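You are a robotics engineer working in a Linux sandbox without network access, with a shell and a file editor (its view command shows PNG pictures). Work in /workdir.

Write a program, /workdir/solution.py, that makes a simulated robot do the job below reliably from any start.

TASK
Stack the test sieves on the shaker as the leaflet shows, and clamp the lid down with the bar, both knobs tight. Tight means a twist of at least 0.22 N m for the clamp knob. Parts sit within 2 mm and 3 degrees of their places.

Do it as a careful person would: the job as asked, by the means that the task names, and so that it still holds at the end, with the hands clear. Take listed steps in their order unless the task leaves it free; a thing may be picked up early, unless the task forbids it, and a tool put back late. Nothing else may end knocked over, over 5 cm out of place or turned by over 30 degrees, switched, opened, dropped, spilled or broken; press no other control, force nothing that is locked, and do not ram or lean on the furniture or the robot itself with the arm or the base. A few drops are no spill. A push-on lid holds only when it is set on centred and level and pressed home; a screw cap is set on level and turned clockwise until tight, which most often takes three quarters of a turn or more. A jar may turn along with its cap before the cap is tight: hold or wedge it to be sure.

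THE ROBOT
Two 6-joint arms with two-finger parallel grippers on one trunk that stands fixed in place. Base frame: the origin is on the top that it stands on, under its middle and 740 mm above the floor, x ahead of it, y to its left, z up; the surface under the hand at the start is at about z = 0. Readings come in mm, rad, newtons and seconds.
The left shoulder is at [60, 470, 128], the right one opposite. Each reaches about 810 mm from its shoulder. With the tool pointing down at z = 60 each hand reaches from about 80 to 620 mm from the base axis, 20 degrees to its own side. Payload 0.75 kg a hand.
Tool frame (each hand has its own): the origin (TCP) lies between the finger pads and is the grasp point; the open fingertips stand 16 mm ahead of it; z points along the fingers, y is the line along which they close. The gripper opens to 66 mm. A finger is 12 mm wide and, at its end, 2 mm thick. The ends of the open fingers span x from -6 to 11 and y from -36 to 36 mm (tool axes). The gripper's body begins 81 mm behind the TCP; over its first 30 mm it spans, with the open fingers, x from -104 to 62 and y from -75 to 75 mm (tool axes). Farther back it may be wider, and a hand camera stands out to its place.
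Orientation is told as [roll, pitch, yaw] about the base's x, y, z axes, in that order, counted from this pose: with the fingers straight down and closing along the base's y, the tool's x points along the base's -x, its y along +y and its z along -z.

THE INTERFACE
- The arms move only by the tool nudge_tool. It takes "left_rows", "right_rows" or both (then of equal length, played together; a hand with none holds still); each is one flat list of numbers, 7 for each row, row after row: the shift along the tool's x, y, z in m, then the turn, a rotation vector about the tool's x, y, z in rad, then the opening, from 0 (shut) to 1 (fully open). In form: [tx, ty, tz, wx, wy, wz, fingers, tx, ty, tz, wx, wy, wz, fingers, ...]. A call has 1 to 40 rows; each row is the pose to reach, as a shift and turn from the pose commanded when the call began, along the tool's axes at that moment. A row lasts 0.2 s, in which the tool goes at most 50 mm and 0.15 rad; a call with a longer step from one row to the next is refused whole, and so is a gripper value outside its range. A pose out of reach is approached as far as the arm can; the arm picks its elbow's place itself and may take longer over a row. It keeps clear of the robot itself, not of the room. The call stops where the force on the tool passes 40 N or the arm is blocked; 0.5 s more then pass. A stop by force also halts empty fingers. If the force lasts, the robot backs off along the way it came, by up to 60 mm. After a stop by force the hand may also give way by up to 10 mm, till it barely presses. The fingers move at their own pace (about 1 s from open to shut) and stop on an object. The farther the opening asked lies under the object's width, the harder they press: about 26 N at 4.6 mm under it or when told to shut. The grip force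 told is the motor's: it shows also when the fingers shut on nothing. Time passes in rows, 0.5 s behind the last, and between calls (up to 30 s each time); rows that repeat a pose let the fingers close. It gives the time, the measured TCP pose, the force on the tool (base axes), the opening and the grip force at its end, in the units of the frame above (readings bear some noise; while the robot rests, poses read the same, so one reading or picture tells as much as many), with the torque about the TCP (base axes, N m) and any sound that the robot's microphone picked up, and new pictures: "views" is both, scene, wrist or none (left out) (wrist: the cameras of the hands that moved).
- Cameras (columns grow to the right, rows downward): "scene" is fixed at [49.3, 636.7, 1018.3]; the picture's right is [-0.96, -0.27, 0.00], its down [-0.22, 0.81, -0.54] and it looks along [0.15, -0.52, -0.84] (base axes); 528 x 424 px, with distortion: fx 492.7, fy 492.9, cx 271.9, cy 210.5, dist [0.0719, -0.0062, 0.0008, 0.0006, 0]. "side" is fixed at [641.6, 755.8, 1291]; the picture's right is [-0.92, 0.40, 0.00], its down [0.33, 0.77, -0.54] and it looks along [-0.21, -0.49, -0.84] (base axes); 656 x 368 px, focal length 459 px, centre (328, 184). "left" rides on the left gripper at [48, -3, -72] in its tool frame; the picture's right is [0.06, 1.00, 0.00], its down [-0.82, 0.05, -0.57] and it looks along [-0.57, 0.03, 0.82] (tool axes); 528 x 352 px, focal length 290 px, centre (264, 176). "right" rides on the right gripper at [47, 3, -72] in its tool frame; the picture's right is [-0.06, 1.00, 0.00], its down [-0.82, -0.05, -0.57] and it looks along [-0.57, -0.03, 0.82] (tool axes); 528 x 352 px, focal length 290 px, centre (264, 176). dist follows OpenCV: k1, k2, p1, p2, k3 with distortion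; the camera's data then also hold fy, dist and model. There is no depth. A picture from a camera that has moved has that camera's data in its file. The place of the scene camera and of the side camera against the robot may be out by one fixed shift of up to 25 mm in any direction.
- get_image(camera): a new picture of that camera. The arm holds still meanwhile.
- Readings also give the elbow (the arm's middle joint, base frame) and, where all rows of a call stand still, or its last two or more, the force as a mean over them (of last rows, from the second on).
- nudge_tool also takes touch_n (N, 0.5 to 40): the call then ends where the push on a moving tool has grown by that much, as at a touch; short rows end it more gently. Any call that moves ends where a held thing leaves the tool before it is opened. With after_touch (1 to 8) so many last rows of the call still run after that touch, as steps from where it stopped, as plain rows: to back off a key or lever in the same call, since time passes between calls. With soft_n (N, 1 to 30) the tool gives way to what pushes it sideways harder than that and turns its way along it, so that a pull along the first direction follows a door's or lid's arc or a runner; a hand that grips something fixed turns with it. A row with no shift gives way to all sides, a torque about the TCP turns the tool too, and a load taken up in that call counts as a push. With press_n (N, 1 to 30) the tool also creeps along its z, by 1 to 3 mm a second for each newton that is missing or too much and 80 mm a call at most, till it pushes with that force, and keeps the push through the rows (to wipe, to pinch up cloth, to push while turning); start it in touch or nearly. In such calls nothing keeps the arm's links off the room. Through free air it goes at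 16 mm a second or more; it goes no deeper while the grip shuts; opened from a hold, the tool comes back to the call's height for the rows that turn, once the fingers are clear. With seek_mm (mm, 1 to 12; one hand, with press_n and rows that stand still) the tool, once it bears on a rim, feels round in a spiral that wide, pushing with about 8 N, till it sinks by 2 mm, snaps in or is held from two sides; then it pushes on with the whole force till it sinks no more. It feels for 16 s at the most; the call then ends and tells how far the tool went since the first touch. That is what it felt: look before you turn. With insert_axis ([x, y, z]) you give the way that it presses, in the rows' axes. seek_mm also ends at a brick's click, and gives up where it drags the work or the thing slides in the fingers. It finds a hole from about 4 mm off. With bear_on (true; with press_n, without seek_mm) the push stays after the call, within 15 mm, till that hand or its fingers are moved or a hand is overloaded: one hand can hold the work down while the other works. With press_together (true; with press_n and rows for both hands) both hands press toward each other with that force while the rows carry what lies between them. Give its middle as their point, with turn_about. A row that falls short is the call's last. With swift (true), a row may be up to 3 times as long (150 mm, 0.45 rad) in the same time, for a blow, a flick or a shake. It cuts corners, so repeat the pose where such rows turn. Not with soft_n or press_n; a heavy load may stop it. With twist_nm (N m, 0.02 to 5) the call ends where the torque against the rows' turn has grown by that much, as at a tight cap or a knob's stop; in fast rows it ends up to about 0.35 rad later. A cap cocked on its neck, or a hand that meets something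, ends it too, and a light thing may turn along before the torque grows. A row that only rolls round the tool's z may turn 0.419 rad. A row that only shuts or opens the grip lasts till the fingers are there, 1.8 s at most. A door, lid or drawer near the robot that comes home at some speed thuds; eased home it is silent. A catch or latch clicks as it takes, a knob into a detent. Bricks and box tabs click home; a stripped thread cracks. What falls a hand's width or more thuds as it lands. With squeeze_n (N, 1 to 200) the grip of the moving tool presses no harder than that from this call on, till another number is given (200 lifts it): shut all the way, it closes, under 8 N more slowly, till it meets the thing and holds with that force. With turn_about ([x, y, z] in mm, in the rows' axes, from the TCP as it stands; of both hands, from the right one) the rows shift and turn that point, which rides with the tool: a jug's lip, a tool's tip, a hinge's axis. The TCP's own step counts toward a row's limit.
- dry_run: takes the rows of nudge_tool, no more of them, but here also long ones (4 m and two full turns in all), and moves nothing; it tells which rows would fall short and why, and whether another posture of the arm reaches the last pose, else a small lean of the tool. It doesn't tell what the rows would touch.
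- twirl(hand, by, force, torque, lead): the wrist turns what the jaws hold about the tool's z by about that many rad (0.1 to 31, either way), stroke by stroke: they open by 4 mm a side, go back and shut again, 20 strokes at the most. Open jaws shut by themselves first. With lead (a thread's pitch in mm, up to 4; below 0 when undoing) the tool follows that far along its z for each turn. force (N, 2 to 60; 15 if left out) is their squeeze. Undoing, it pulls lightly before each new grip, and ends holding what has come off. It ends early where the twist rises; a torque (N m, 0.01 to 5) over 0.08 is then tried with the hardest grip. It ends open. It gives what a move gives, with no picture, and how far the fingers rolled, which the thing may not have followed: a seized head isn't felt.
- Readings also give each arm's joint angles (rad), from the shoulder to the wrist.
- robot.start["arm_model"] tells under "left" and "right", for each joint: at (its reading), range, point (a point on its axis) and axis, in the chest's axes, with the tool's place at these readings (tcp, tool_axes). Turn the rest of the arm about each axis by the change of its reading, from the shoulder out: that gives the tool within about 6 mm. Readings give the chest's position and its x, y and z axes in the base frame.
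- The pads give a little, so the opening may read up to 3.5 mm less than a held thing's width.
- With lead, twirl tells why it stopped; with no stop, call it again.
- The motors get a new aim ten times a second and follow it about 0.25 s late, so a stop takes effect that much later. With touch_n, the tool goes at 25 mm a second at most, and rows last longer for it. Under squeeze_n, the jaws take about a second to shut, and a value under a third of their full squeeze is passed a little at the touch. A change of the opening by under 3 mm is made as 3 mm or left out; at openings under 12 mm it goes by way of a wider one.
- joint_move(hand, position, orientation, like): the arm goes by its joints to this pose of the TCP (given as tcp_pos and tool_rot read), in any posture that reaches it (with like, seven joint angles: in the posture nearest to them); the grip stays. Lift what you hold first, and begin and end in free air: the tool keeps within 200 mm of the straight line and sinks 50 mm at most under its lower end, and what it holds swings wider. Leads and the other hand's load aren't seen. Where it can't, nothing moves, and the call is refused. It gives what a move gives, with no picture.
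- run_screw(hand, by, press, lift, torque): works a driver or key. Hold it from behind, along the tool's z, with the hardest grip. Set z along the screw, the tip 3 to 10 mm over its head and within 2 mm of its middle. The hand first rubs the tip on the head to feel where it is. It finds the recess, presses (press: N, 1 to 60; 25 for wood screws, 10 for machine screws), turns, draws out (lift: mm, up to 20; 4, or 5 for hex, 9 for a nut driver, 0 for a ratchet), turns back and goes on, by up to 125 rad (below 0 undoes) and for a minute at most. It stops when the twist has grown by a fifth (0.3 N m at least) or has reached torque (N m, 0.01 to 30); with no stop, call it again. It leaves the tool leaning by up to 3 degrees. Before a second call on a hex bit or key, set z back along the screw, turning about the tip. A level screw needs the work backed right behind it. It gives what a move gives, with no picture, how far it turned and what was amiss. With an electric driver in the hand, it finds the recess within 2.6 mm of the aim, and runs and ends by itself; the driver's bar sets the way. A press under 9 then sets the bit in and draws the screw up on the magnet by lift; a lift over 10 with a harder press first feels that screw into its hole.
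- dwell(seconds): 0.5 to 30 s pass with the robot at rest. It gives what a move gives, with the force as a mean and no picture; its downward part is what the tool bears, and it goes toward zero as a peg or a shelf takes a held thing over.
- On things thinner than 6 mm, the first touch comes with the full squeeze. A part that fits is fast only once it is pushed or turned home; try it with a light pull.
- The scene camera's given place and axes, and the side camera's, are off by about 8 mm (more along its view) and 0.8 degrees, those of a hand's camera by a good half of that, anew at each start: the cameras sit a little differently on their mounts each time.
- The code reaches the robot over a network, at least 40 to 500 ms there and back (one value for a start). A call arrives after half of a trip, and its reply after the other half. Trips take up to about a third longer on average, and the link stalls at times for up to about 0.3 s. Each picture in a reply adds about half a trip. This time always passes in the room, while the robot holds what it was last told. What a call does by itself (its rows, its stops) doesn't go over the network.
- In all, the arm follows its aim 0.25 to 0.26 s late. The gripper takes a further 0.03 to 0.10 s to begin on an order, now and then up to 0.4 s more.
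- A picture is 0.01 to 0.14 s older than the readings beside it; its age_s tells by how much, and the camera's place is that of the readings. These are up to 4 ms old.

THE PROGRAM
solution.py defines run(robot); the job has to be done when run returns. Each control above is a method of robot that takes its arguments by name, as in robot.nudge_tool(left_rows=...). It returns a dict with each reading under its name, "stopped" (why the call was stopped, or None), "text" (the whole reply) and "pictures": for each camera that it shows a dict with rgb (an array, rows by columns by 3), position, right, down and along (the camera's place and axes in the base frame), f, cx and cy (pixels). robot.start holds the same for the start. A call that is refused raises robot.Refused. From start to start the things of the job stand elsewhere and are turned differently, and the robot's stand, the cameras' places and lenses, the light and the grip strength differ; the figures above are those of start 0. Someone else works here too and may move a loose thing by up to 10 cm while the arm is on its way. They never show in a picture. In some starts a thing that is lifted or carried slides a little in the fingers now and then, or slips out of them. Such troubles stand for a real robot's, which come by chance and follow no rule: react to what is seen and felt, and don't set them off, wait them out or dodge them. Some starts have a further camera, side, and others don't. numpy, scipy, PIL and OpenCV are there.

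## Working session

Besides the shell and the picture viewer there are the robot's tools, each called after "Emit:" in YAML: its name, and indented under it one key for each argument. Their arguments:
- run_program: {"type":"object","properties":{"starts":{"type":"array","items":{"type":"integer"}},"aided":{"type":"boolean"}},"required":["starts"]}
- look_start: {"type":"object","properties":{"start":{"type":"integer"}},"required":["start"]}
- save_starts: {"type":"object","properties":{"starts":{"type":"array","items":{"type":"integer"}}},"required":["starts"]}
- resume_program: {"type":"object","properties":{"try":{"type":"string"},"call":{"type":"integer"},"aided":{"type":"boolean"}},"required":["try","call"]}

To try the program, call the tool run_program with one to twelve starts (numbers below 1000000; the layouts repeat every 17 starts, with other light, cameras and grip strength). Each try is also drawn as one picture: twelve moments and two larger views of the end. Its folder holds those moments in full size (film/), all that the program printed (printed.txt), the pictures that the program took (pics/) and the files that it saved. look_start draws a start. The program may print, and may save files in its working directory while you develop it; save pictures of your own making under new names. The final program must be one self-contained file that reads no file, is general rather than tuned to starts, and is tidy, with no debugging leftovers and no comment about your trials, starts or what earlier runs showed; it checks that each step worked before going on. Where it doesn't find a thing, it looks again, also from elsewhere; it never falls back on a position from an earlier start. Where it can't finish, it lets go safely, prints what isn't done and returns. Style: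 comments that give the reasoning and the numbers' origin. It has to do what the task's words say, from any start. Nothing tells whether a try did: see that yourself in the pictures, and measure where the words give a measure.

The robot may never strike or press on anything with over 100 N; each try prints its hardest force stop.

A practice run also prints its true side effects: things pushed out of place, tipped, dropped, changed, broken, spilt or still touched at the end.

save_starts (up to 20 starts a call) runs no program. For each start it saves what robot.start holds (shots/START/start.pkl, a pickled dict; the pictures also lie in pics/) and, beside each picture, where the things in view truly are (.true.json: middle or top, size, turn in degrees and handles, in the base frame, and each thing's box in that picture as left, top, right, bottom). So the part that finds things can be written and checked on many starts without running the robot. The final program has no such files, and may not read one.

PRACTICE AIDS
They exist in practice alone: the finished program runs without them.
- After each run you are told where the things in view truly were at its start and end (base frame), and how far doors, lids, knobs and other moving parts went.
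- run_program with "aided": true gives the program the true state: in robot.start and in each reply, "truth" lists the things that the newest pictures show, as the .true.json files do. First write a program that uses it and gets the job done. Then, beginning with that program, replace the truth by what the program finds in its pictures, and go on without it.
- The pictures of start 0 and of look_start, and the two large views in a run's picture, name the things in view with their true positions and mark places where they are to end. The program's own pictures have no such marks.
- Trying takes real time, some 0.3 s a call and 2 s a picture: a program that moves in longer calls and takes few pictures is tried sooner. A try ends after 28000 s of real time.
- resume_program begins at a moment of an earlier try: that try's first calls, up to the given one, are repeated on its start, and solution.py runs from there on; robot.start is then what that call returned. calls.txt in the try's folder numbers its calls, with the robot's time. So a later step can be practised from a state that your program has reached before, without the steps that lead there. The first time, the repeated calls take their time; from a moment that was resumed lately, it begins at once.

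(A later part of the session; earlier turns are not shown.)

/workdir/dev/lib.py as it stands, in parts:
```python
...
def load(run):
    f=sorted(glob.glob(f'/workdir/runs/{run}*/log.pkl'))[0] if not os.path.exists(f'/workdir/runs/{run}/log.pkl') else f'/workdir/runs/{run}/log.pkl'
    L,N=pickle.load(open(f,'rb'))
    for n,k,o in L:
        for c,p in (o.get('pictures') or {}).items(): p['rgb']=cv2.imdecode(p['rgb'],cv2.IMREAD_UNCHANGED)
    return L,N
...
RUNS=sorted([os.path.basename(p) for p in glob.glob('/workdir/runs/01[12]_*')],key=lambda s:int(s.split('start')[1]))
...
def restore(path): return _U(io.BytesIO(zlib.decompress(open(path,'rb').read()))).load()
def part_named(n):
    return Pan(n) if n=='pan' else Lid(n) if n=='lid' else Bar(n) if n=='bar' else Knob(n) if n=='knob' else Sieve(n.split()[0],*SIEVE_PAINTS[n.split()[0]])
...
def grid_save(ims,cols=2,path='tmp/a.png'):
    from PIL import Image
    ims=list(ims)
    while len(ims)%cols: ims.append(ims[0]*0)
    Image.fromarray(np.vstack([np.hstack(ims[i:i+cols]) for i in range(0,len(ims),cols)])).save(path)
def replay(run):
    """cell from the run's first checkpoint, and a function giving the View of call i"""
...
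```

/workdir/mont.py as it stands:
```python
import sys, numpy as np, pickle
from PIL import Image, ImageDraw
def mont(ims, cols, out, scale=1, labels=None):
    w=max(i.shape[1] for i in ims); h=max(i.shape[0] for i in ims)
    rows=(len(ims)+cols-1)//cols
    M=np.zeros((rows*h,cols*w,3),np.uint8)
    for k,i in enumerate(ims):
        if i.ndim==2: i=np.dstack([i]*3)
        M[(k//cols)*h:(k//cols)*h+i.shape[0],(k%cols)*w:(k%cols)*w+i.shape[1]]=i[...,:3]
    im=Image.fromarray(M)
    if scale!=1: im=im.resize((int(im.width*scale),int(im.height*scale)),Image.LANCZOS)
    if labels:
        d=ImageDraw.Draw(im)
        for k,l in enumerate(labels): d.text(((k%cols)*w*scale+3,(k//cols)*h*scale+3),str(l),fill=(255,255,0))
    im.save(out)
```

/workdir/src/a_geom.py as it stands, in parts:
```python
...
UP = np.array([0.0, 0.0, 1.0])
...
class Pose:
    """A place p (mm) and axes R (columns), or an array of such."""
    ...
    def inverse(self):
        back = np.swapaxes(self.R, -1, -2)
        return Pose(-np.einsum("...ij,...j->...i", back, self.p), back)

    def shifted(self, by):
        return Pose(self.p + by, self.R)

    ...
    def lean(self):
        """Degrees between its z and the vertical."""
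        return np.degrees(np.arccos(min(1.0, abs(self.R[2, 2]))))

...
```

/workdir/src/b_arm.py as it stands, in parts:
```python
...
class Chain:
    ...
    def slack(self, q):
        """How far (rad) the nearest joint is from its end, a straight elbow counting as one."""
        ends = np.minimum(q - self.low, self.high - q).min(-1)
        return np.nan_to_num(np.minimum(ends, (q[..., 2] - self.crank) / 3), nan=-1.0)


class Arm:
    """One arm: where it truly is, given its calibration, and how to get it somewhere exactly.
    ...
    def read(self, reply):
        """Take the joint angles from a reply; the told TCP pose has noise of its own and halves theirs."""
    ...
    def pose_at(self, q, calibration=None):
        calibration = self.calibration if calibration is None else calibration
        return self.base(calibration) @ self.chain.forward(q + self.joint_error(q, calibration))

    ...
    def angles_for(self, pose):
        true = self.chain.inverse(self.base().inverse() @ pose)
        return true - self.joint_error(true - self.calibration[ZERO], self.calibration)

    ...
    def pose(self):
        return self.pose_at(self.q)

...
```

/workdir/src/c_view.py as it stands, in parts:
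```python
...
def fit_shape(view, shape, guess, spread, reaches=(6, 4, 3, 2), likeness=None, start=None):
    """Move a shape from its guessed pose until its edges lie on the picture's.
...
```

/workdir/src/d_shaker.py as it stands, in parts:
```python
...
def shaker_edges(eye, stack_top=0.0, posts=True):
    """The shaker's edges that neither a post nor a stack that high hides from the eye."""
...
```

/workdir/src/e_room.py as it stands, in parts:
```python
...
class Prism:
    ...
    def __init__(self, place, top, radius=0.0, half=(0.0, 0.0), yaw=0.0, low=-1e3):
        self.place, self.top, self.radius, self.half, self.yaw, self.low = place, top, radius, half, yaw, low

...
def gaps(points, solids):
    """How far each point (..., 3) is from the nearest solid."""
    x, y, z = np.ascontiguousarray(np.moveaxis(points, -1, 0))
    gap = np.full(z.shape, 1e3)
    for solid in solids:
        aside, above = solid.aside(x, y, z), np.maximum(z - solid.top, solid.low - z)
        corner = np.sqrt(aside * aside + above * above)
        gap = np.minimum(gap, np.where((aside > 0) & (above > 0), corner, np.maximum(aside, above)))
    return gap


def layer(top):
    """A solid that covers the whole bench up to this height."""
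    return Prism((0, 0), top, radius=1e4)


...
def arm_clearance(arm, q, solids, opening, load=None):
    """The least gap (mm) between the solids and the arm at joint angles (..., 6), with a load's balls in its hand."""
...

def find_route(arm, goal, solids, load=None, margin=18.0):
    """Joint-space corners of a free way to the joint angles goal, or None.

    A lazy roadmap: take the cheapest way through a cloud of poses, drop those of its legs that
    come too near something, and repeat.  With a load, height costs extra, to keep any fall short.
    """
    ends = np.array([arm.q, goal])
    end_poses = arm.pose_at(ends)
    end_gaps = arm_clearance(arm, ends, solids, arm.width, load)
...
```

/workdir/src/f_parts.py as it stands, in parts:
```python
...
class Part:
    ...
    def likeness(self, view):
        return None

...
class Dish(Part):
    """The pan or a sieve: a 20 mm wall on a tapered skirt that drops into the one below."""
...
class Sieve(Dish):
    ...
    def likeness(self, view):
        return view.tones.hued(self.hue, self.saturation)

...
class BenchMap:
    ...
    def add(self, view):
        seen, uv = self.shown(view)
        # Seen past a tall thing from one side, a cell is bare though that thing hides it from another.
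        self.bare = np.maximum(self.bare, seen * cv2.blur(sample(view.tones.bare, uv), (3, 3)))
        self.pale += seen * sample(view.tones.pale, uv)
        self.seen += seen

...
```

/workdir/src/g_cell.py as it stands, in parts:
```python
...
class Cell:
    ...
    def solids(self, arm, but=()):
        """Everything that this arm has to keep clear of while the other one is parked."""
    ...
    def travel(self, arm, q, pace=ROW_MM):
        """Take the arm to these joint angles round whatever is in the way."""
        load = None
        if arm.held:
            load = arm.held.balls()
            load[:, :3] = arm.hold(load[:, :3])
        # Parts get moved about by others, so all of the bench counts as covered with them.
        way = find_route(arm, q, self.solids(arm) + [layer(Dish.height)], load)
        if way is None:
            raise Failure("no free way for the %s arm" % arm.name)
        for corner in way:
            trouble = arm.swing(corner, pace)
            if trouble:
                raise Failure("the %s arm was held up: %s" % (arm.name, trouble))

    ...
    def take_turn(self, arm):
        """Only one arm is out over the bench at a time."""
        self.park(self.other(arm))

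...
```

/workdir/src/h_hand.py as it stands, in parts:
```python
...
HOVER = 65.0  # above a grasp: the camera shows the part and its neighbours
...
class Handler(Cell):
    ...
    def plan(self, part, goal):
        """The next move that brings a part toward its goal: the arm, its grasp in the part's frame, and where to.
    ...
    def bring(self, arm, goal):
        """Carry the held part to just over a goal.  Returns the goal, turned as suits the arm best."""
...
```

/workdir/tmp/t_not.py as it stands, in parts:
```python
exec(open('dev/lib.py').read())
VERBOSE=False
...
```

View /workdir/tmp/a.png

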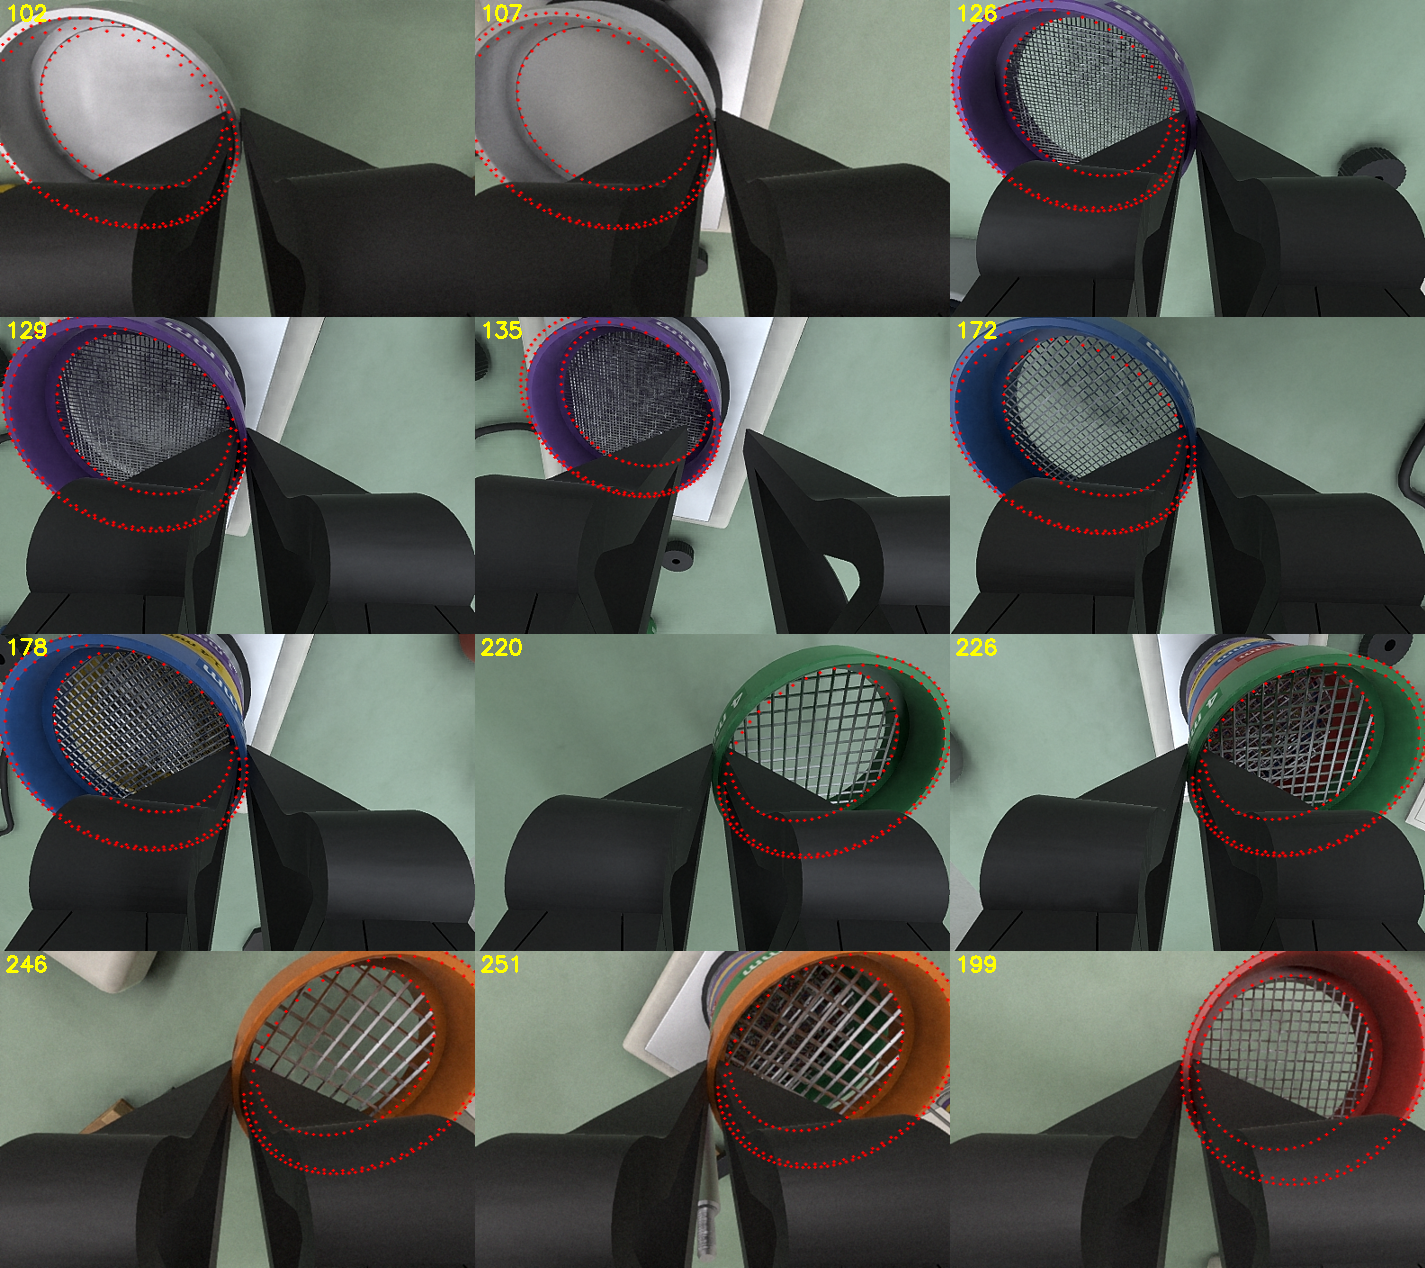

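```bash
cd /workdir; cat > tmp/t.py <<'E'
exec(open('dev/lib.py').read())
c,L,N,view=replay('014_start0')
for t,i,k in N:
    if t!='fit': continue
    P=Pose(*k['pose']); p=part_named(k['part']); cen=P(np.array([[0,0,p.height/2]]))[0]+[328,20,0]
    T=min(L[i][2]['truth'],key=lambda t:np.linalg.norm(np.array(t['centre'])-cen))
    v=view(i); h=v.arm.pose.inverse()@P
    if abs(cen[0]-328)<15 and abs(cen[1]-20)<15:
        f=fit_shape(v,lambda e:shaker_edges(e,P.p[2]+30),Pose(),[2,2,2,.005,.005,.005],(5,3,2))
        print(i,k['arm'][0],k['part'][:6],'err',cen-T['centre'],'tilt %.1f/%d'%(P.lean(),T['tilt']),'shaker',f.pose(P.p[None])[0]-P.p,f.matched)
print([ (a.name,a.sightings[0].view.f) for a in c.arms])
for r in RUNS:
    L,N=load(r); print(r,[round(L[0][2]['pictures'][a]['f']) for a in('left','right')],end='; ')
E
python tmp/t.py
```

```text
107 r pan err [ 1.26  2.9  -1.87] tilt 2.2/2 shaker [-0.44  0.07 -0.76] 15
113 r pan err [ 0.34  0.84 -1.42] tilt 0.6/0 shaker [-0.5   0.15  0.31] 25
129 l purple err [-0.7   1.34 -0.79] tilt 2.2/3 shaker [-0.79 -0.45 -0.73] 18
135 l purple err [-0.32 -0.8   0.23] tilt 4.0/0 shaker [-0.62 -0.1  -1.1 ] 27
150 r yellow err [-0.81 -0.48 -0.15] tilt 1.9/2 shaker [ 0.59 -0.31  0.14] 16
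158 r yellow err [-0.47 -0.73 -1.46] tilt 0.9/0 shaker [ 0.85  0.02 -0.38] 27
178 l blue s err [-0.17  1.24 -0.48] tilt 2.0/2 shaker [-0.6  -0.17 -0.44] 16
188 l blue s err [-0.31  1.17 -2.39] tilt 1.2/0 shaker [-0.48 -0.45 -0.68] 22
203 r red si err [ 0.07 -1.41 -1.23] tilt 1.6/0 shaker [-0.41 -0.17 -0.87] 33
209 r red si err [ 0.26 -1.32 -1.89] tilt 1.1/0 shaker [-0.18 -0.58 -0.39] 39
226 l green  err [ 2.06 -1.57 -2.53] tilt 1.2/3 shaker [-0.26  0.58 -0.51] 22
234 l green  err [ 0.4  -0.72 -1.86] tilt 7.5/7 shaker [-0.15  0.49 -0.89] 26
251 r orange err [ 4.09  0.17 -2.7 ] tilt 1.2/3 shaker [-0.11 -0.1  -0.79] 30
257 r orange err [ 0.38 -0.63 -1.44] tilt 4.8/7 shaker [ 0.28 -0.15 -0.6 ] 65
274 r lid err [-0.06 -0.1  -0.64] tilt 0.9/1 shaker [ 0.14  0.18 -0.  ] 8
281 r lid err [-0.12 -0.25 -0.48] tilt 5.0/6 shaker [-0.12 -0.3  -0.83] 58
[('left', 289.8), ('right', 289.8)]
011_start0 [290, 290]; 012_start1 [290, 290]; 012_start2 [290, 290]; 012_start3 [290, 290]; 011_start4 [290, 290]; 012_start5 [290, 290]; 012_start6 [290, 290]; 012_start7 [290, 290]; 012_start8 [290, 290]; 012_start9 [290, 290]; 012_start10 [290, 290]; 012_start11 [290, 290]; 012_start13 [290, 290]; 012_start16 [290, 290]; 
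```

```bash
cd /workdir; cat > tmp/t.py <<'E'
exec(open('dev/lib.py').read())
c,L,N,view=replay('014_start0')
F={i:k for t,i,k in N if t=='fit'}; ims=[]
for i in (129,172,226,251,203,150):
    v=view(i); p=part_named(F[i]['part']); lk=p.likeness(v); x0=0 if lk[:,:264].sum()>lk[:,264:].sum() else 228
    ims+=[v.rgb[:230,x0:x0+300],np.uint8(np.dstack([lk*255,lk*255,lk*155+100*(1-v.free)]))[:230,x0:x0+300]]
grid_save([cv2.resize(i,None,fx=1.2,fy=1.2) for i in ims],4)
E
python tmp/t.py
```

```text
(no output)
```

View /workdir/tmp/a.png

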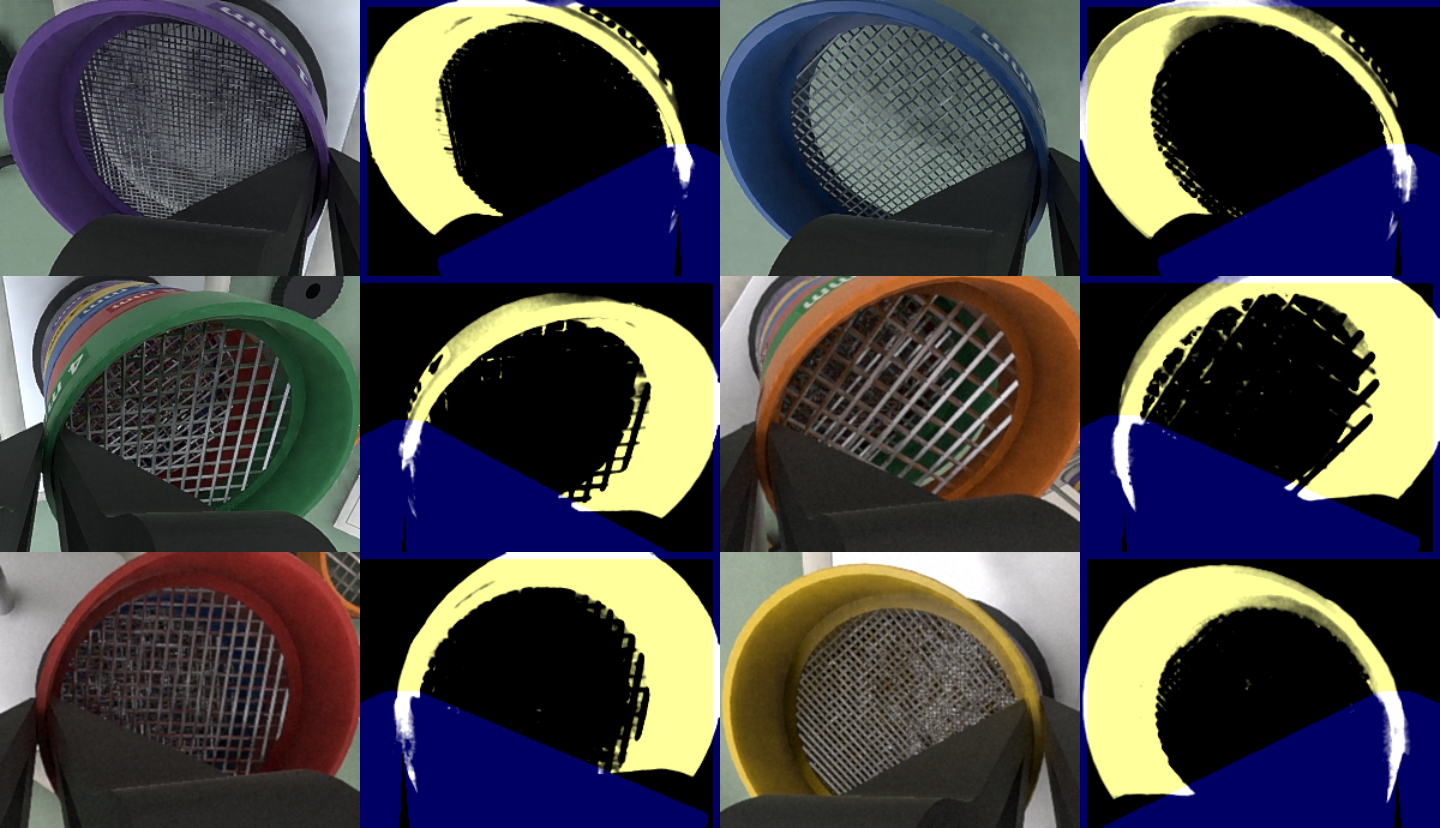

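```bash
cd /workdir; cat > tmp/t.py <<'E'
exec(open('dev/lib.py').read())
c,L,N,view=replay('014_start0')
for t,i,k in N:
    if t!='fit': continue
    P=Pose(*k['pose']); p=part_named(k['part']); cen=P(np.array([[0,0,p.height/2]]))[0]+[328,20,0]
    T=min(L[i][2]['truth'],key=lambda t:np.linalg.norm(np.array(t['centre'])-cen))
    v=view(i); H=v.arm.pose
    if v.width<10:
        tp=np.array(T['centre'])-[327.7,20,0.3]+[0,0,7]
        print(i,k['arm'][0],k['part'][:6],'tilt %.0f'%np.degrees(np.arcsin(H.R[2,0])),'true',H.inverse()(tp[None])[0],'fit',H.inverse()(P(np.array([[0,0,20.5]])))[0],T['tilt'],'near' if abs(cen[0]-328)+abs(cen[1]-20)<25 else '')
E
python tmp/t.py
```

```text
102 r pan tilt -0 true [  4.54 -37.72   7.99] fit [  0.55 -40.33   9.91] 1 
107 r pan tilt -2 true [  3.64 -38.88   8.45] fit [  1.26 -40.43  10.08] 2 near
126 l purple tilt 0 true [  3.6  -37.02  10.12] fit [  2.01 -42.95  14.45] 0 
129 l purple tilt 3 true [  5.05 -39.6    9.87] fit [  3.28 -38.79  10.26] 3 near
147 r yellow tilt 20 true [  1.4  -37.68  10.1 ] fit [  1.38 -38.03   9.65] 1 
150 r yellow tilt 18 true [  1.36 -37.45  10.79] fit [  1.28 -38.46  10.63] 2 near
172 l blue s tilt -1 true [  4.74 -36.84   5.89] fit [  1.06 -38.89   8.62] 1 
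178 l blue s tilt -3 true [  4.35 -38.46   7.75] fit [  3.28 -38.33   8.  ] 2 near
199 r red si tilt 20 true [ 2.28 38.44 12.26] fit [ 1.94 38.92 12.47] 1 
203 r red si tilt 19 true [ 2.89 38.31 12.57] fit [ 1.73 39.16 13.17] 0 near
220 l green  tilt -0 true [ 4.1  36.96  8.15] fit [ 2.37 41.21 10.23] 0 
226 l green  tilt 2 true [ 3.96 39.24  8.81] fit [ 2.53 41.08 11.04] 3 near
246 r orange tilt 0 true [ 2.74 38.4   9.38] fit [ 0.   42.43 11.36] 2 
251 r orange tilt 2 true [ 2.48 39.4  12.77] fit [ 0.22 42.23 15.23] 3 near
```

```bash
cd /workdir; python - <<'E'
def sub(f,a,b,c=1):
    s=open(f).read(); assert a in s,(f,a); open(f,'w').write(s.replace(a,b,c))
f='src/e_room.py'
s=open(f).read()
a=s.index('def find_route(')
s=s[:a]+'''def find_route(arm, goal, solids, load, margin):
    """Joint-space corners of a way to the joint angles goal that keeps margin (mm) off the solids, or None.

    A lazy roadmap: take the cheapest way through a cloud of poses, drop those of its legs that
    come too near something, and repeat.  With a load, height costs extra, to keep any fall short.
    """
    ends = np.array([arm.q, goal])
    end_poses = arm.pose_at(ends)
    end_gaps = arm_clearance(arm, ends, solids, arm.width, load)
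    least_slack = min(0.02, arm.chain.slack(ends).min() - 1e-3)

    def free(q):
        # The margin tapers off toward an end that itself lies closer to something.
        away = np.linalg.norm(arm.pose_at(q).p[:, None] - end_poses.p, axis=-1)
        needed = np.minimum(margin, (end_gaps - 1 + 0.01 * margin * away).min(-1))
        return (arm_clearance(arm, q, solids, arm.width, load) >= needed) & (arm.chain.slack(q) > least_slack)

    def leg_free(a, b):
        count = 3 + int((np.abs(b - a) @ [500, 500, 400, 200, 200, 100]) / 20)
        return free(np.linspace(a, b, count)).all()

    if load is None and leg_free(*ends):
        return [goal]
    random = np.random.default_rng(int(margin))

    def cloud(share, count):
        """Free postures scattered round those at these shares of the way."""
        shift = random.normal(size=(len(share), 3)) * random.choice([30, 60, 120], (len(share), 1))
        shift[:, 2] = np.abs(shift[:, 2]) * random.choice([-1, 0, 0.3, 1, 2], len(share))
        q = arm.angles_for(arm.pose_at(ends[0] + share[:, None] * (ends[1] - ends[0])).shifted(shift))
        q = q[arm.chain.slack(q) > 0.03]
        return q[free(q)][:count]

    # The tight places are at the ends, so these get clouds of their own, with the hand turned as it is there.
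    nodes = np.vstack([ends, cloud(np.zeros(300), 50), cloud(np.ones(300), 50), cloud(random.uniform(size=500), 80)])
    places = arm.pose_at(nodes).p
    cost = np.linalg.norm(places[:, None] - places, axis=-1) + 30 * np.abs(nodes[:, None] - nodes)[..., 3:].max(-1)
    if load is not None:
        cost *= 1 + (places[:, None, 2] + places[:, 2]) / 120
    cost += 60  # every corner is a halt
    passed, failures = set(), np.zeros(len(nodes))
    for _ in range(800):
        # Legs from a node that has often failed grow dearer, so the search leaves dead corners early.
        before = dijkstra(cost + 8 * (failures[:, None] + failures), indices=0, return_predecessors=True)[1]
        way = [1]
        while before[way[0]] >= 0:
            way.insert(0, before[way[0]])
        if way[0] != 0:
            break
        for a, b in zip(way, way[1:]):
            if (a, b) not in passed and not leg_free(nodes[a], nodes[b]):
                cost[a, b] = cost[b, a] = np.inf
                failures[[a, b]] += 1
                break
            passed.add((a, b))
        else:
            say('   route', _, len(way), margin, arm.pose_at(nodes[way]).p.round().tolist())  #DBG
            return list(nodes[way[1:]])
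    return None
'''
open(f,'w').write(s)
sub('src/g_cell.py','''        way = find_route(arm, q, self.solids(arm) + [layer(Dish.height)], load)
        if way is None:
''','''        solids = self.solids(arm) + [layer(Dish.height)]
        way = next(filter(None, (find_route(arm, q, solids, load, margin) for margin in (18, 14, 10, 6))), None)
        if way is None:
''')
E
cat > tmp/t_route.py <<'E'
exec(open('dev/lib.py').read())
def say(*a):
    if 'route' in a[0] : print(*a)
def fake_swing(self,q,pace=0): self.q=q
Arm.swing=fake_swing
for run,ck in (('014_start0',78),('014_start6',82)):
    c=restore(f'runs/{run}/ckpt_{ck}.z')
    for k,p in enumerate(c.parts):
        goal=Pose([0,0,42+20*k]) if k<8 else Pose([0,0,208]) if k==8 else Pose([0,78*(2*k-19),220])
        for leg in range(3):
            t0=time.time(); arm,g,t=c.plan(p,goal); print(p.name,arm.name,round(g.lean()),t.p)
            c.take_turn(arm); arm.width=p.opening; c.travel(arm,arm.angles_for((p.pose@g).shifted(HOVER*UP)))
            arm.q=arm.angles_for((p.pose@g).shifted(45*UP)); arm.held,arm.hold,p.pose,arm.width=p,g.inverse(),None,p.thickness
            c.check_hold=lambda a:None
            at=c.bring(arm,t); arm.held=None; p.pose=at; arm.q=arm.angles_for((at@g).shifted(28*UP)); arm.width=p.opening
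            if t is goal: p.placed=True; break
        print('      %.1fs'%(time.time()-t0))
E
python tmp/t_route.py | cut -c1-180 | sed 's/\.0//g'
```

```text
pan right 0 [ 0.  0. 42.]
   route 1 3 18 [[-62, 36, 160], [-46, 132, 205], [-29, 455, 328]]
   route 212 4 18 [[-74, -193, 74], [-132, -159, 93], [-136, -68, 118], [-39, -7, 91]]
      0.7s
purple sieve left 0 [ 0.  0. 62.]
   route 137 3 18 [[-39, -7, 100], [-115, -38, 219], [-27, -488, 328]]
   route 57 3 18 [[-173, 209, 73], [-157, 123, 118], [-39, -7, 111]]
      0.7s
yellow sieve right 20 [ 0.  0. 82.]
   route 60 3 18 [[-39, -7, 120], [-81, 68, 224], [-29, 455, 328]]
   route 463 4 18 [[-204, -329, 73], [-216, -318, 98], [-49, 15, 162], [-39, 4, 131]]
      1.5s
blue sieve left 0 [  0.   0. 102.]
   route 132 3 18 [[-39, 4, 140], [-8, -13, 271], [-27, -488, 328]]
   route 370 3 18 [[189, 382, 73], [-17, -16, 204], [-39, -7, 151]]
      1.4s
red sieve right 20 [  0.   0. 122.]
   route 67 3 18 [[-39, -7, 160], [-84, 70, 251], [-29, 455, 328]]
   route 101 3 18 [[-199, -137, 73], [-124, -22, 186], [-39, 4, 171]]
      0.5s
green sieve left 0 [  0.   0. 142.]
   route 40 3 18 [[-39, 4, 180], [-85, -67, 186], [-27, -488, 328]]
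   route 177 3 18 [[38, 356, 72], [31, -0, 200], [-39, 7, 191]]
      0.7s
orange sieve right 0 [  0.   0. 162.]
   route 76 3 18 [[-39, 7, 200], [-2, 35, 254], [-29, 455, 328]]
   route 432 4 6 [[127, -102, 74], [38, -65, 214], [11, -39, 217], [-25, -30, 211]]
      6.9s
lid right 20 [  0.   0. 182.]
   route 105 3 18 [[-25, -30, 220], [-77, -135, 220], [118, -405, 93]]
   route 188 3 18 [[118, -405, 73], [69, -10, 240], [-1, -3, 230]]
      0.7s
bar right 20 [  0.   0. 208.]
   route 88 3 18 [[-1, -3, 239], [41, -70, 285], [102, -232, 94]]
   route 296 4 14 [[102, -232, 74], [142, -135, 135], [32, -38, 285], [-0, -3, 259]]
      2.8s
knob left 10 [-125. -100.    0.]Traceback (most recent call last):
  File "/workdir/tmp/t_route.py", line 15, in <module>
    at=c.bring(arm,t); arm.held=None; p.pose=at; arm.q=arm.angles_for((at@g).shifted(28*UP)); arm.width=p.opening
  File "/workdir/src/h_hand.py", line 128, in bring
    self.travel(arm, arm.angles_for(goal.shifted(lift * UP) @ arm.hold.inverse()))
    ~~~~~~~~~~~^^^^^^^^^^^^^^^^^^^^^^^^^^^^^^^^^^^^^^^^^^^^^^^^^^^^^^^^^^^^^^^^^^^
  File "/workdir/src/g_cell.py", line 67, in travel
    raise Failure("no free way for the %s arm" % arm.name)
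Failure: no free way for the left arm
```

```bash
cd /workdir; python - <<'E'
def sub(f,a,b,c=1):
    s=open(f).read(); assert a in s,(f,a); open(f,'w').write(s.replace(a,b,c))
f='src/e_room.py'
s=open(f).read()
a=s.index('def find_route(')
s=s[:a]+'''JOINT_SWEEP = np.array([500, 500, 400, 200, 200, 110])  # mm that the hand's farthest corner goes for a radian


def find_route(arm, goal, solids, load, margin):
    """Joint-space corners of a way to the joint angles goal that keeps margin (mm) off the solids, or None.

    It is the cheapest way through a cloud of free postures.  With a load, height costs extra, to keep any fall short.
    """
    ends = np.array([arm.q, goal])
    end_places = arm.pose_at(ends).p
    end_gaps = arm_clearance(arm, ends, solids, arm.width, load)
    least_slack = min(0.02, arm.chain.slack(ends).min() - 1e-3)

    def free(q):
        # The margin tapers off toward an end that itself lies closer to something.
        away = np.linalg.norm(arm.pose_at(q).p[:, None] - end_places, axis=-1)
        needed = np.minimum(margin, (end_gaps - 1 + 0.01 * margin * away).min(-1))
        return (arm_clearance(arm, q, solids, arm.width, load) >= needed) & (arm.chain.slack(q) > least_slack)

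    def cheapest(nodes, neighbours, halt):
        """The nodes on the best way from the first to the last, each linked to its nearest ones."""
        length = np.linalg.norm((nodes[:, None] - nodes) * JOINT_SWEEP, axis=-1)
        near = length.argsort(1).argsort(1) <= neighbours
        a, b = np.nonzero(np.triu(near | near.T, 1))
        counts = 1 + (length[a, b] / 18).astype(int)
        leg = np.repeat(np.arange(len(a)), counts)
        share = np.concatenate([(np.arange(count) + 0.5) / count for count in counts])[:, None]
        q = nodes[a[leg]] * (1 - share) + nodes[b[leg]] * share
        dear = np.ones(len(q)) if load is None else 1 + arm.pose_at(q).p[:, 2] / 40
        cost = np.zeros(length.shape)
        cost[a, b] = np.bincount(leg, np.where(free(q), dear, np.inf)) / counts * length[a, b] + halt
        before = dijkstra(cost, directed=False, indices=0, return_predecessors=True)[1]
        way = [len(nodes) - 1]
        while before[way[0]] >= 0:
            way.insert(0, before[way[0]])
        return nodes[way] if way[0] == 0 else None

    if load is None and cheapest(ends, 1, 1) is not None:
        return [goal]
    random = np.random.default_rng(int(margin))

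    def cloud(share, scatter, count):
        """Free postures scattered round those at these shares of the way, some of them as low as the lower end."""
        between = arm.pose_at(ends[0] + share[:, None] * (ends[1] - ends[0]))
        shift = random.normal(size=(len(share), 3)) * random.uniform(0.3, 1, (len(share), 1)) * scatter
        shift[:, 2] = np.where(random.uniform(size=len(share)) < 0.25, end_places[:, 2].min() + 15 - between.p[:, 2], shift[:, 2])
        q = arm.angles_for(between.shifted(shift))
        q = q[arm.chain.slack(q) > 0.03]
        return q[free(q)][:count]

    # The tight places are at the ends, so these get clouds of their own, with the hand turned as it is there.
    way = cheapest(np.vstack([arm.q, cloud(np.zeros(400), 100, 50), cloud(np.ones(400), 100, 50),
                              cloud(random.uniform(size=900), 170, 180), goal]), 10, 1)
    if way is None:
        return None
    # Every corner is a halt: skip those that gain little.
    way = cheapest(way, len(way), 100)
    say('   route', margin, arm.pose_at(way).p.round().astype(int).tolist())  #DBG
    return list(way[1:])
'''
s=s.replace("np.ascontiguousarray(np.moveaxis(points, -1, 0))","np.ascontiguousarray(np.moveaxis(points, -1, 0), np.float32)").replace("gap = np.full(z.shape, 1e3)","gap = np.full(z.shape, 1e3, np.float32)")
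s=s.replace("self.place, self.top, self.radius, self.half, self.yaw, self.low = place, top, radius, half, yaw, low","self.place, self.half = [float(v) for v in place], half\n        self.top, self.radius, self.yaw, self.low = float(top), float(radius), float(yaw), float(low)")
open(f,'w').write(s)
sub('src/g_cell.py','''        solids = self.solids(arm) + [layer(Dish.height)]
''','''        solids = [solid for solid in self.solids(arm) if solid.top > Dish.height + 3] + [layer(Dish.height)]
''')
E
python tmp/t_route.py | cut -c1-180 | sed 's/\.0//g'
```

```text
pan right 0 [ 0.  0. 42.]
   route 18 [[-62, 36, 160], [-64, 102, 211], [-29, 455, 328]]
   route 18 [[-74, -193, 74], [-123, -139, 89], [-145, -104, 100], [-97, -30, 98], [-42, -15, 100], [-39, -7, 91]]
      0.4s
purple sieve left 0 [ 0.  0. 62.]
   route 18 [[-39, -7, 100], [-70, -18, 172], [-67, -122, 251], [-27, -488, 328]]
   route 18 [[-173, 209, 73], [-151, 20, 88], [-130, 7, 123], [-78, 3, 126], [-39, -7, 111]]
      0.3s
yellow sieve right 20 [ 0.  0. 82.]
   route 18 [[-39, -7, 120], [-60, 27, 215], [-22, 147, 336], [-29, 455, 328]]
   route 18 [[-204, -329, 73], [-88, -40, 162], [-39, 4, 131]]
      0.2s
blue sieve left 0 [  0.   0. 102.]
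   route 18 [[-39, 4, 140], [-88, 24, 155], [-70, -116, 277], [-27, -488, 328]]
   route 18 [[189, 382, 73], [188, 336, 84], [134, 70, 88], [89, 36, 163], [-28, -8, 178], [-39, -7, 151]]
      0.3s
red sieve right 20 [  0.   0. 122.]
   route 18 [[-39, -7, 160], [-60, 27, 255], [-29, 455, 328]]
   route 18 [[-199, -137, 73], [-142, 2, 175], [-79, 14, 186], [-39, 4, 171]]
      0.3s
green sieve left 0 [  0.   0. 142.]
   route 18 [[-39, 4, 180], [-64, -7, 195], [-47, -60, 263], [-27, -488, 328]]
   route 18 [[38, 356, 72], [-98, 168, 132], [-112, 156, 87], [-150, 52, 100], [-137, 39, 202], [-39, 7, 191]]
      0.3s
orange sieve right 0 [  0.   0. 162.]
   route 18 [[-39, 7, 200], [-18, 49, 267], [-29, 455, 328]]
   route 18 [[127, -102, 74], [56, -173, 293], [-65, -60, 283], [-25, -30, 211]]
      0.3s
lid right 20 [  0.   0. 182.]
   route 18 [[-25, -30, 220], [-33, -94, 303], [118, -405, 93]]
   route 18 [[118, -405, 73], [57, -22, 247], [-1, -3, 230]]
      0.3s
bar right 20 [  0.   0. 208.]
   route 18 [[-1, -3, 239], [64, -79, 272], [102, -232, 94]]
   route 18 [[102, -232, 74], [139, -215, 119], [121, -66, 130], [79, -41, 243], [17, -25, 277], [0, -3, 259]]
      0.3s
knob left 10 [-125. -100.    0.]
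   route 18 [[133, 19, 68], [151, 45, 114], [22, 40, 289], [-113, -34, 244], [-124, -99, 44]]
knob right 0 [  0. -78. 220.]
   route 18 [[-124, -99, 52], [-145, -66, 148], [-51, 57, 297], [-29, 455, 328]]
   route 18 [[-27, -488, 328], [-129, -113, 158], [-125, -100, 88]]
   route 18 [[-125, -100, 68], [-125, -87, 122], [-77, -32, 202], [-40, -68, 278], [0, -78, 263]]
      0.4s
knob left 0 [  0.  78. 220.]
   route 18 [[0, -78, 271], [17, -125, 298], [-27, -488, 328]]
   route 18 [[-40, 183, 67], [30, 167, 75], [89, 155, 82], [73, 113, 239], [5, 89, 279], [0, 78, 263]]
      0.3s
pan left 10 [ 0.  0. 42.]
   route 18 [[-27, -58, 290], [-43, -163, 212], [-55, -194, 156], [-43, -210, 88], [-41, -209, 92]]
   route 18 [[-41, -209, 72], [-76, -222, 84], [-97, -200, 87], [-65, -73, 211], [-28, 19, 243], [32, 1, 106], [37, 12, 91]]
      0.2s
purple sieve left 10 [ 0.  0. 62.]
   route 18 [[37, 12, 100], [6, 0, 172], [-170, 18, 109], [-171, 56, 94]]
   route 18 [[-171, 56, 74], [-33, 2, 218], [5, 3, 153], [37, -12, 111]]
      0.2s
yellow sieve right 20 [ 0.  0. 82.]
   route 18 [[37, -12, 120], [22, 33, 254], [-27, 347, 326]]
   route 18 [[-43, -505, 73], [-43, -460, 88], [-86, -193, 123], [-125, -86, 218], [-92, 4, 140], [-39, -3, 131]]
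      0.3s
blue sieve left 0 [  0.   0. 102.]
   route 18 [[-39, -3, 140], [-77, 4, 155], [-49, -132, 289], [-26, -589, 327]]
   route 18 [[183, 334, 73], [179, 290, 84], [141, 136, 88], [116, 27, 94], [13, 2, 184], [-28, -8, 178], [-39, -7, 151]]
      0.3s
red sieve left 20 [  0.   0. 122.]
   route 18 [[-39, -7, 160], [-71, -8, 172], [-142, -44, 135], [-178, -80, 108], [-129, -115, 93]]
   route 18 [[-129, -115, 73], [-144, -56, 88], [-49, 3, 219], [-40, -43, 185], [-22, -32, 171]]
      0.3s
green sieve left 0 [  0.   0. 142.]
   route 18 [[-22, -32, 180], [-96, 49, 222], [-42, 176, 164], [-25, 227, 92]]
   route 18 [[-25, 227, 72], [-104, 122, 166], [-54, 27, 203], [37, 13, 191]]
      0.3s
orange sieve left 30 [  0.   0. 162.]
   route 18 [[37, 13, 200], [55, 16, 241], [121, -60, 94]]
   route 18 [[121, -60, 74], [56, 10, 206], [13, -1, 244], [-38, -9, 211]]
      0.3s
lid right 0 [ -75. -200.    0.]
   route 18 [[-38, -9, 220], [-41, 57, 271], [-27, 347, 326]]
   route 18 [[-9, -330, 72], [-10, -301, 73], [-75, -200, 48]]
lid left 10 [  0.   0. 182.]
   route 18 [[-27, 347, 326], [-68, 82, 251], [-106, -36, 197], [-134, -136, 123], [-127, -192, 103], [-74, -199, 94]]
   route 18 [[-74, -199, 74], [-106, -200, 86], [-125, -185, 89], [-100, -58, 232], [-13, -2, 268], [0, 2, 230]]
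      0.3s
bar right 0 [-125. -225.    0.]
   route 18 [[0, 2, 239], [16, 37, 254], [-27, 347, 326]]
   route 18 [[193, -341, 63], [186, -338, 66], [-105, -213, 66], [-125, -225, 51]]
bar left 30 [  0.   0. 208.]
   route 18 [[-27, 347, 326], [-133, -156, 279], [-121, -223, 83]]
   route 18 [[-121, -223, 63], [-170, -206, 78], [-85, -119, 240], [-22, -25, 275], [0, 5, 258]]
      0.3s
knob left 10 [  0. -78. 220.]
   route 18 [[0, 5, 254], [-2, 71, 305], [133, 437, 87]]
   route 18 [[133, 437, 67], [151, 418, 82], [4, -66, 279], [-1, -77, 263]]
      0.9s
knob left 20 [ -75. -175.    0.]
   route 18 [[-1, -77, 271], [-33, -78, 283], [-112, 12, 204], [-158, 196, 87]]
   route 18 [[-158, 196, 67], [-146, 99, 165], [-112, -54, 183], [-131, -156, 75], [-75, -172, 43]]
knob left 0 [  0.  78. 220.]
   route 18 [[-75, -172, 51], [-117, -197, 66], [-75, -175, 88]]
   route 18 [[-75, -175, 68], [-117, -142, 83], [-117, -53, 203], [-81, 21, 269], [-18, 67, 276], [0, 78, 263]]
      0.3s
```

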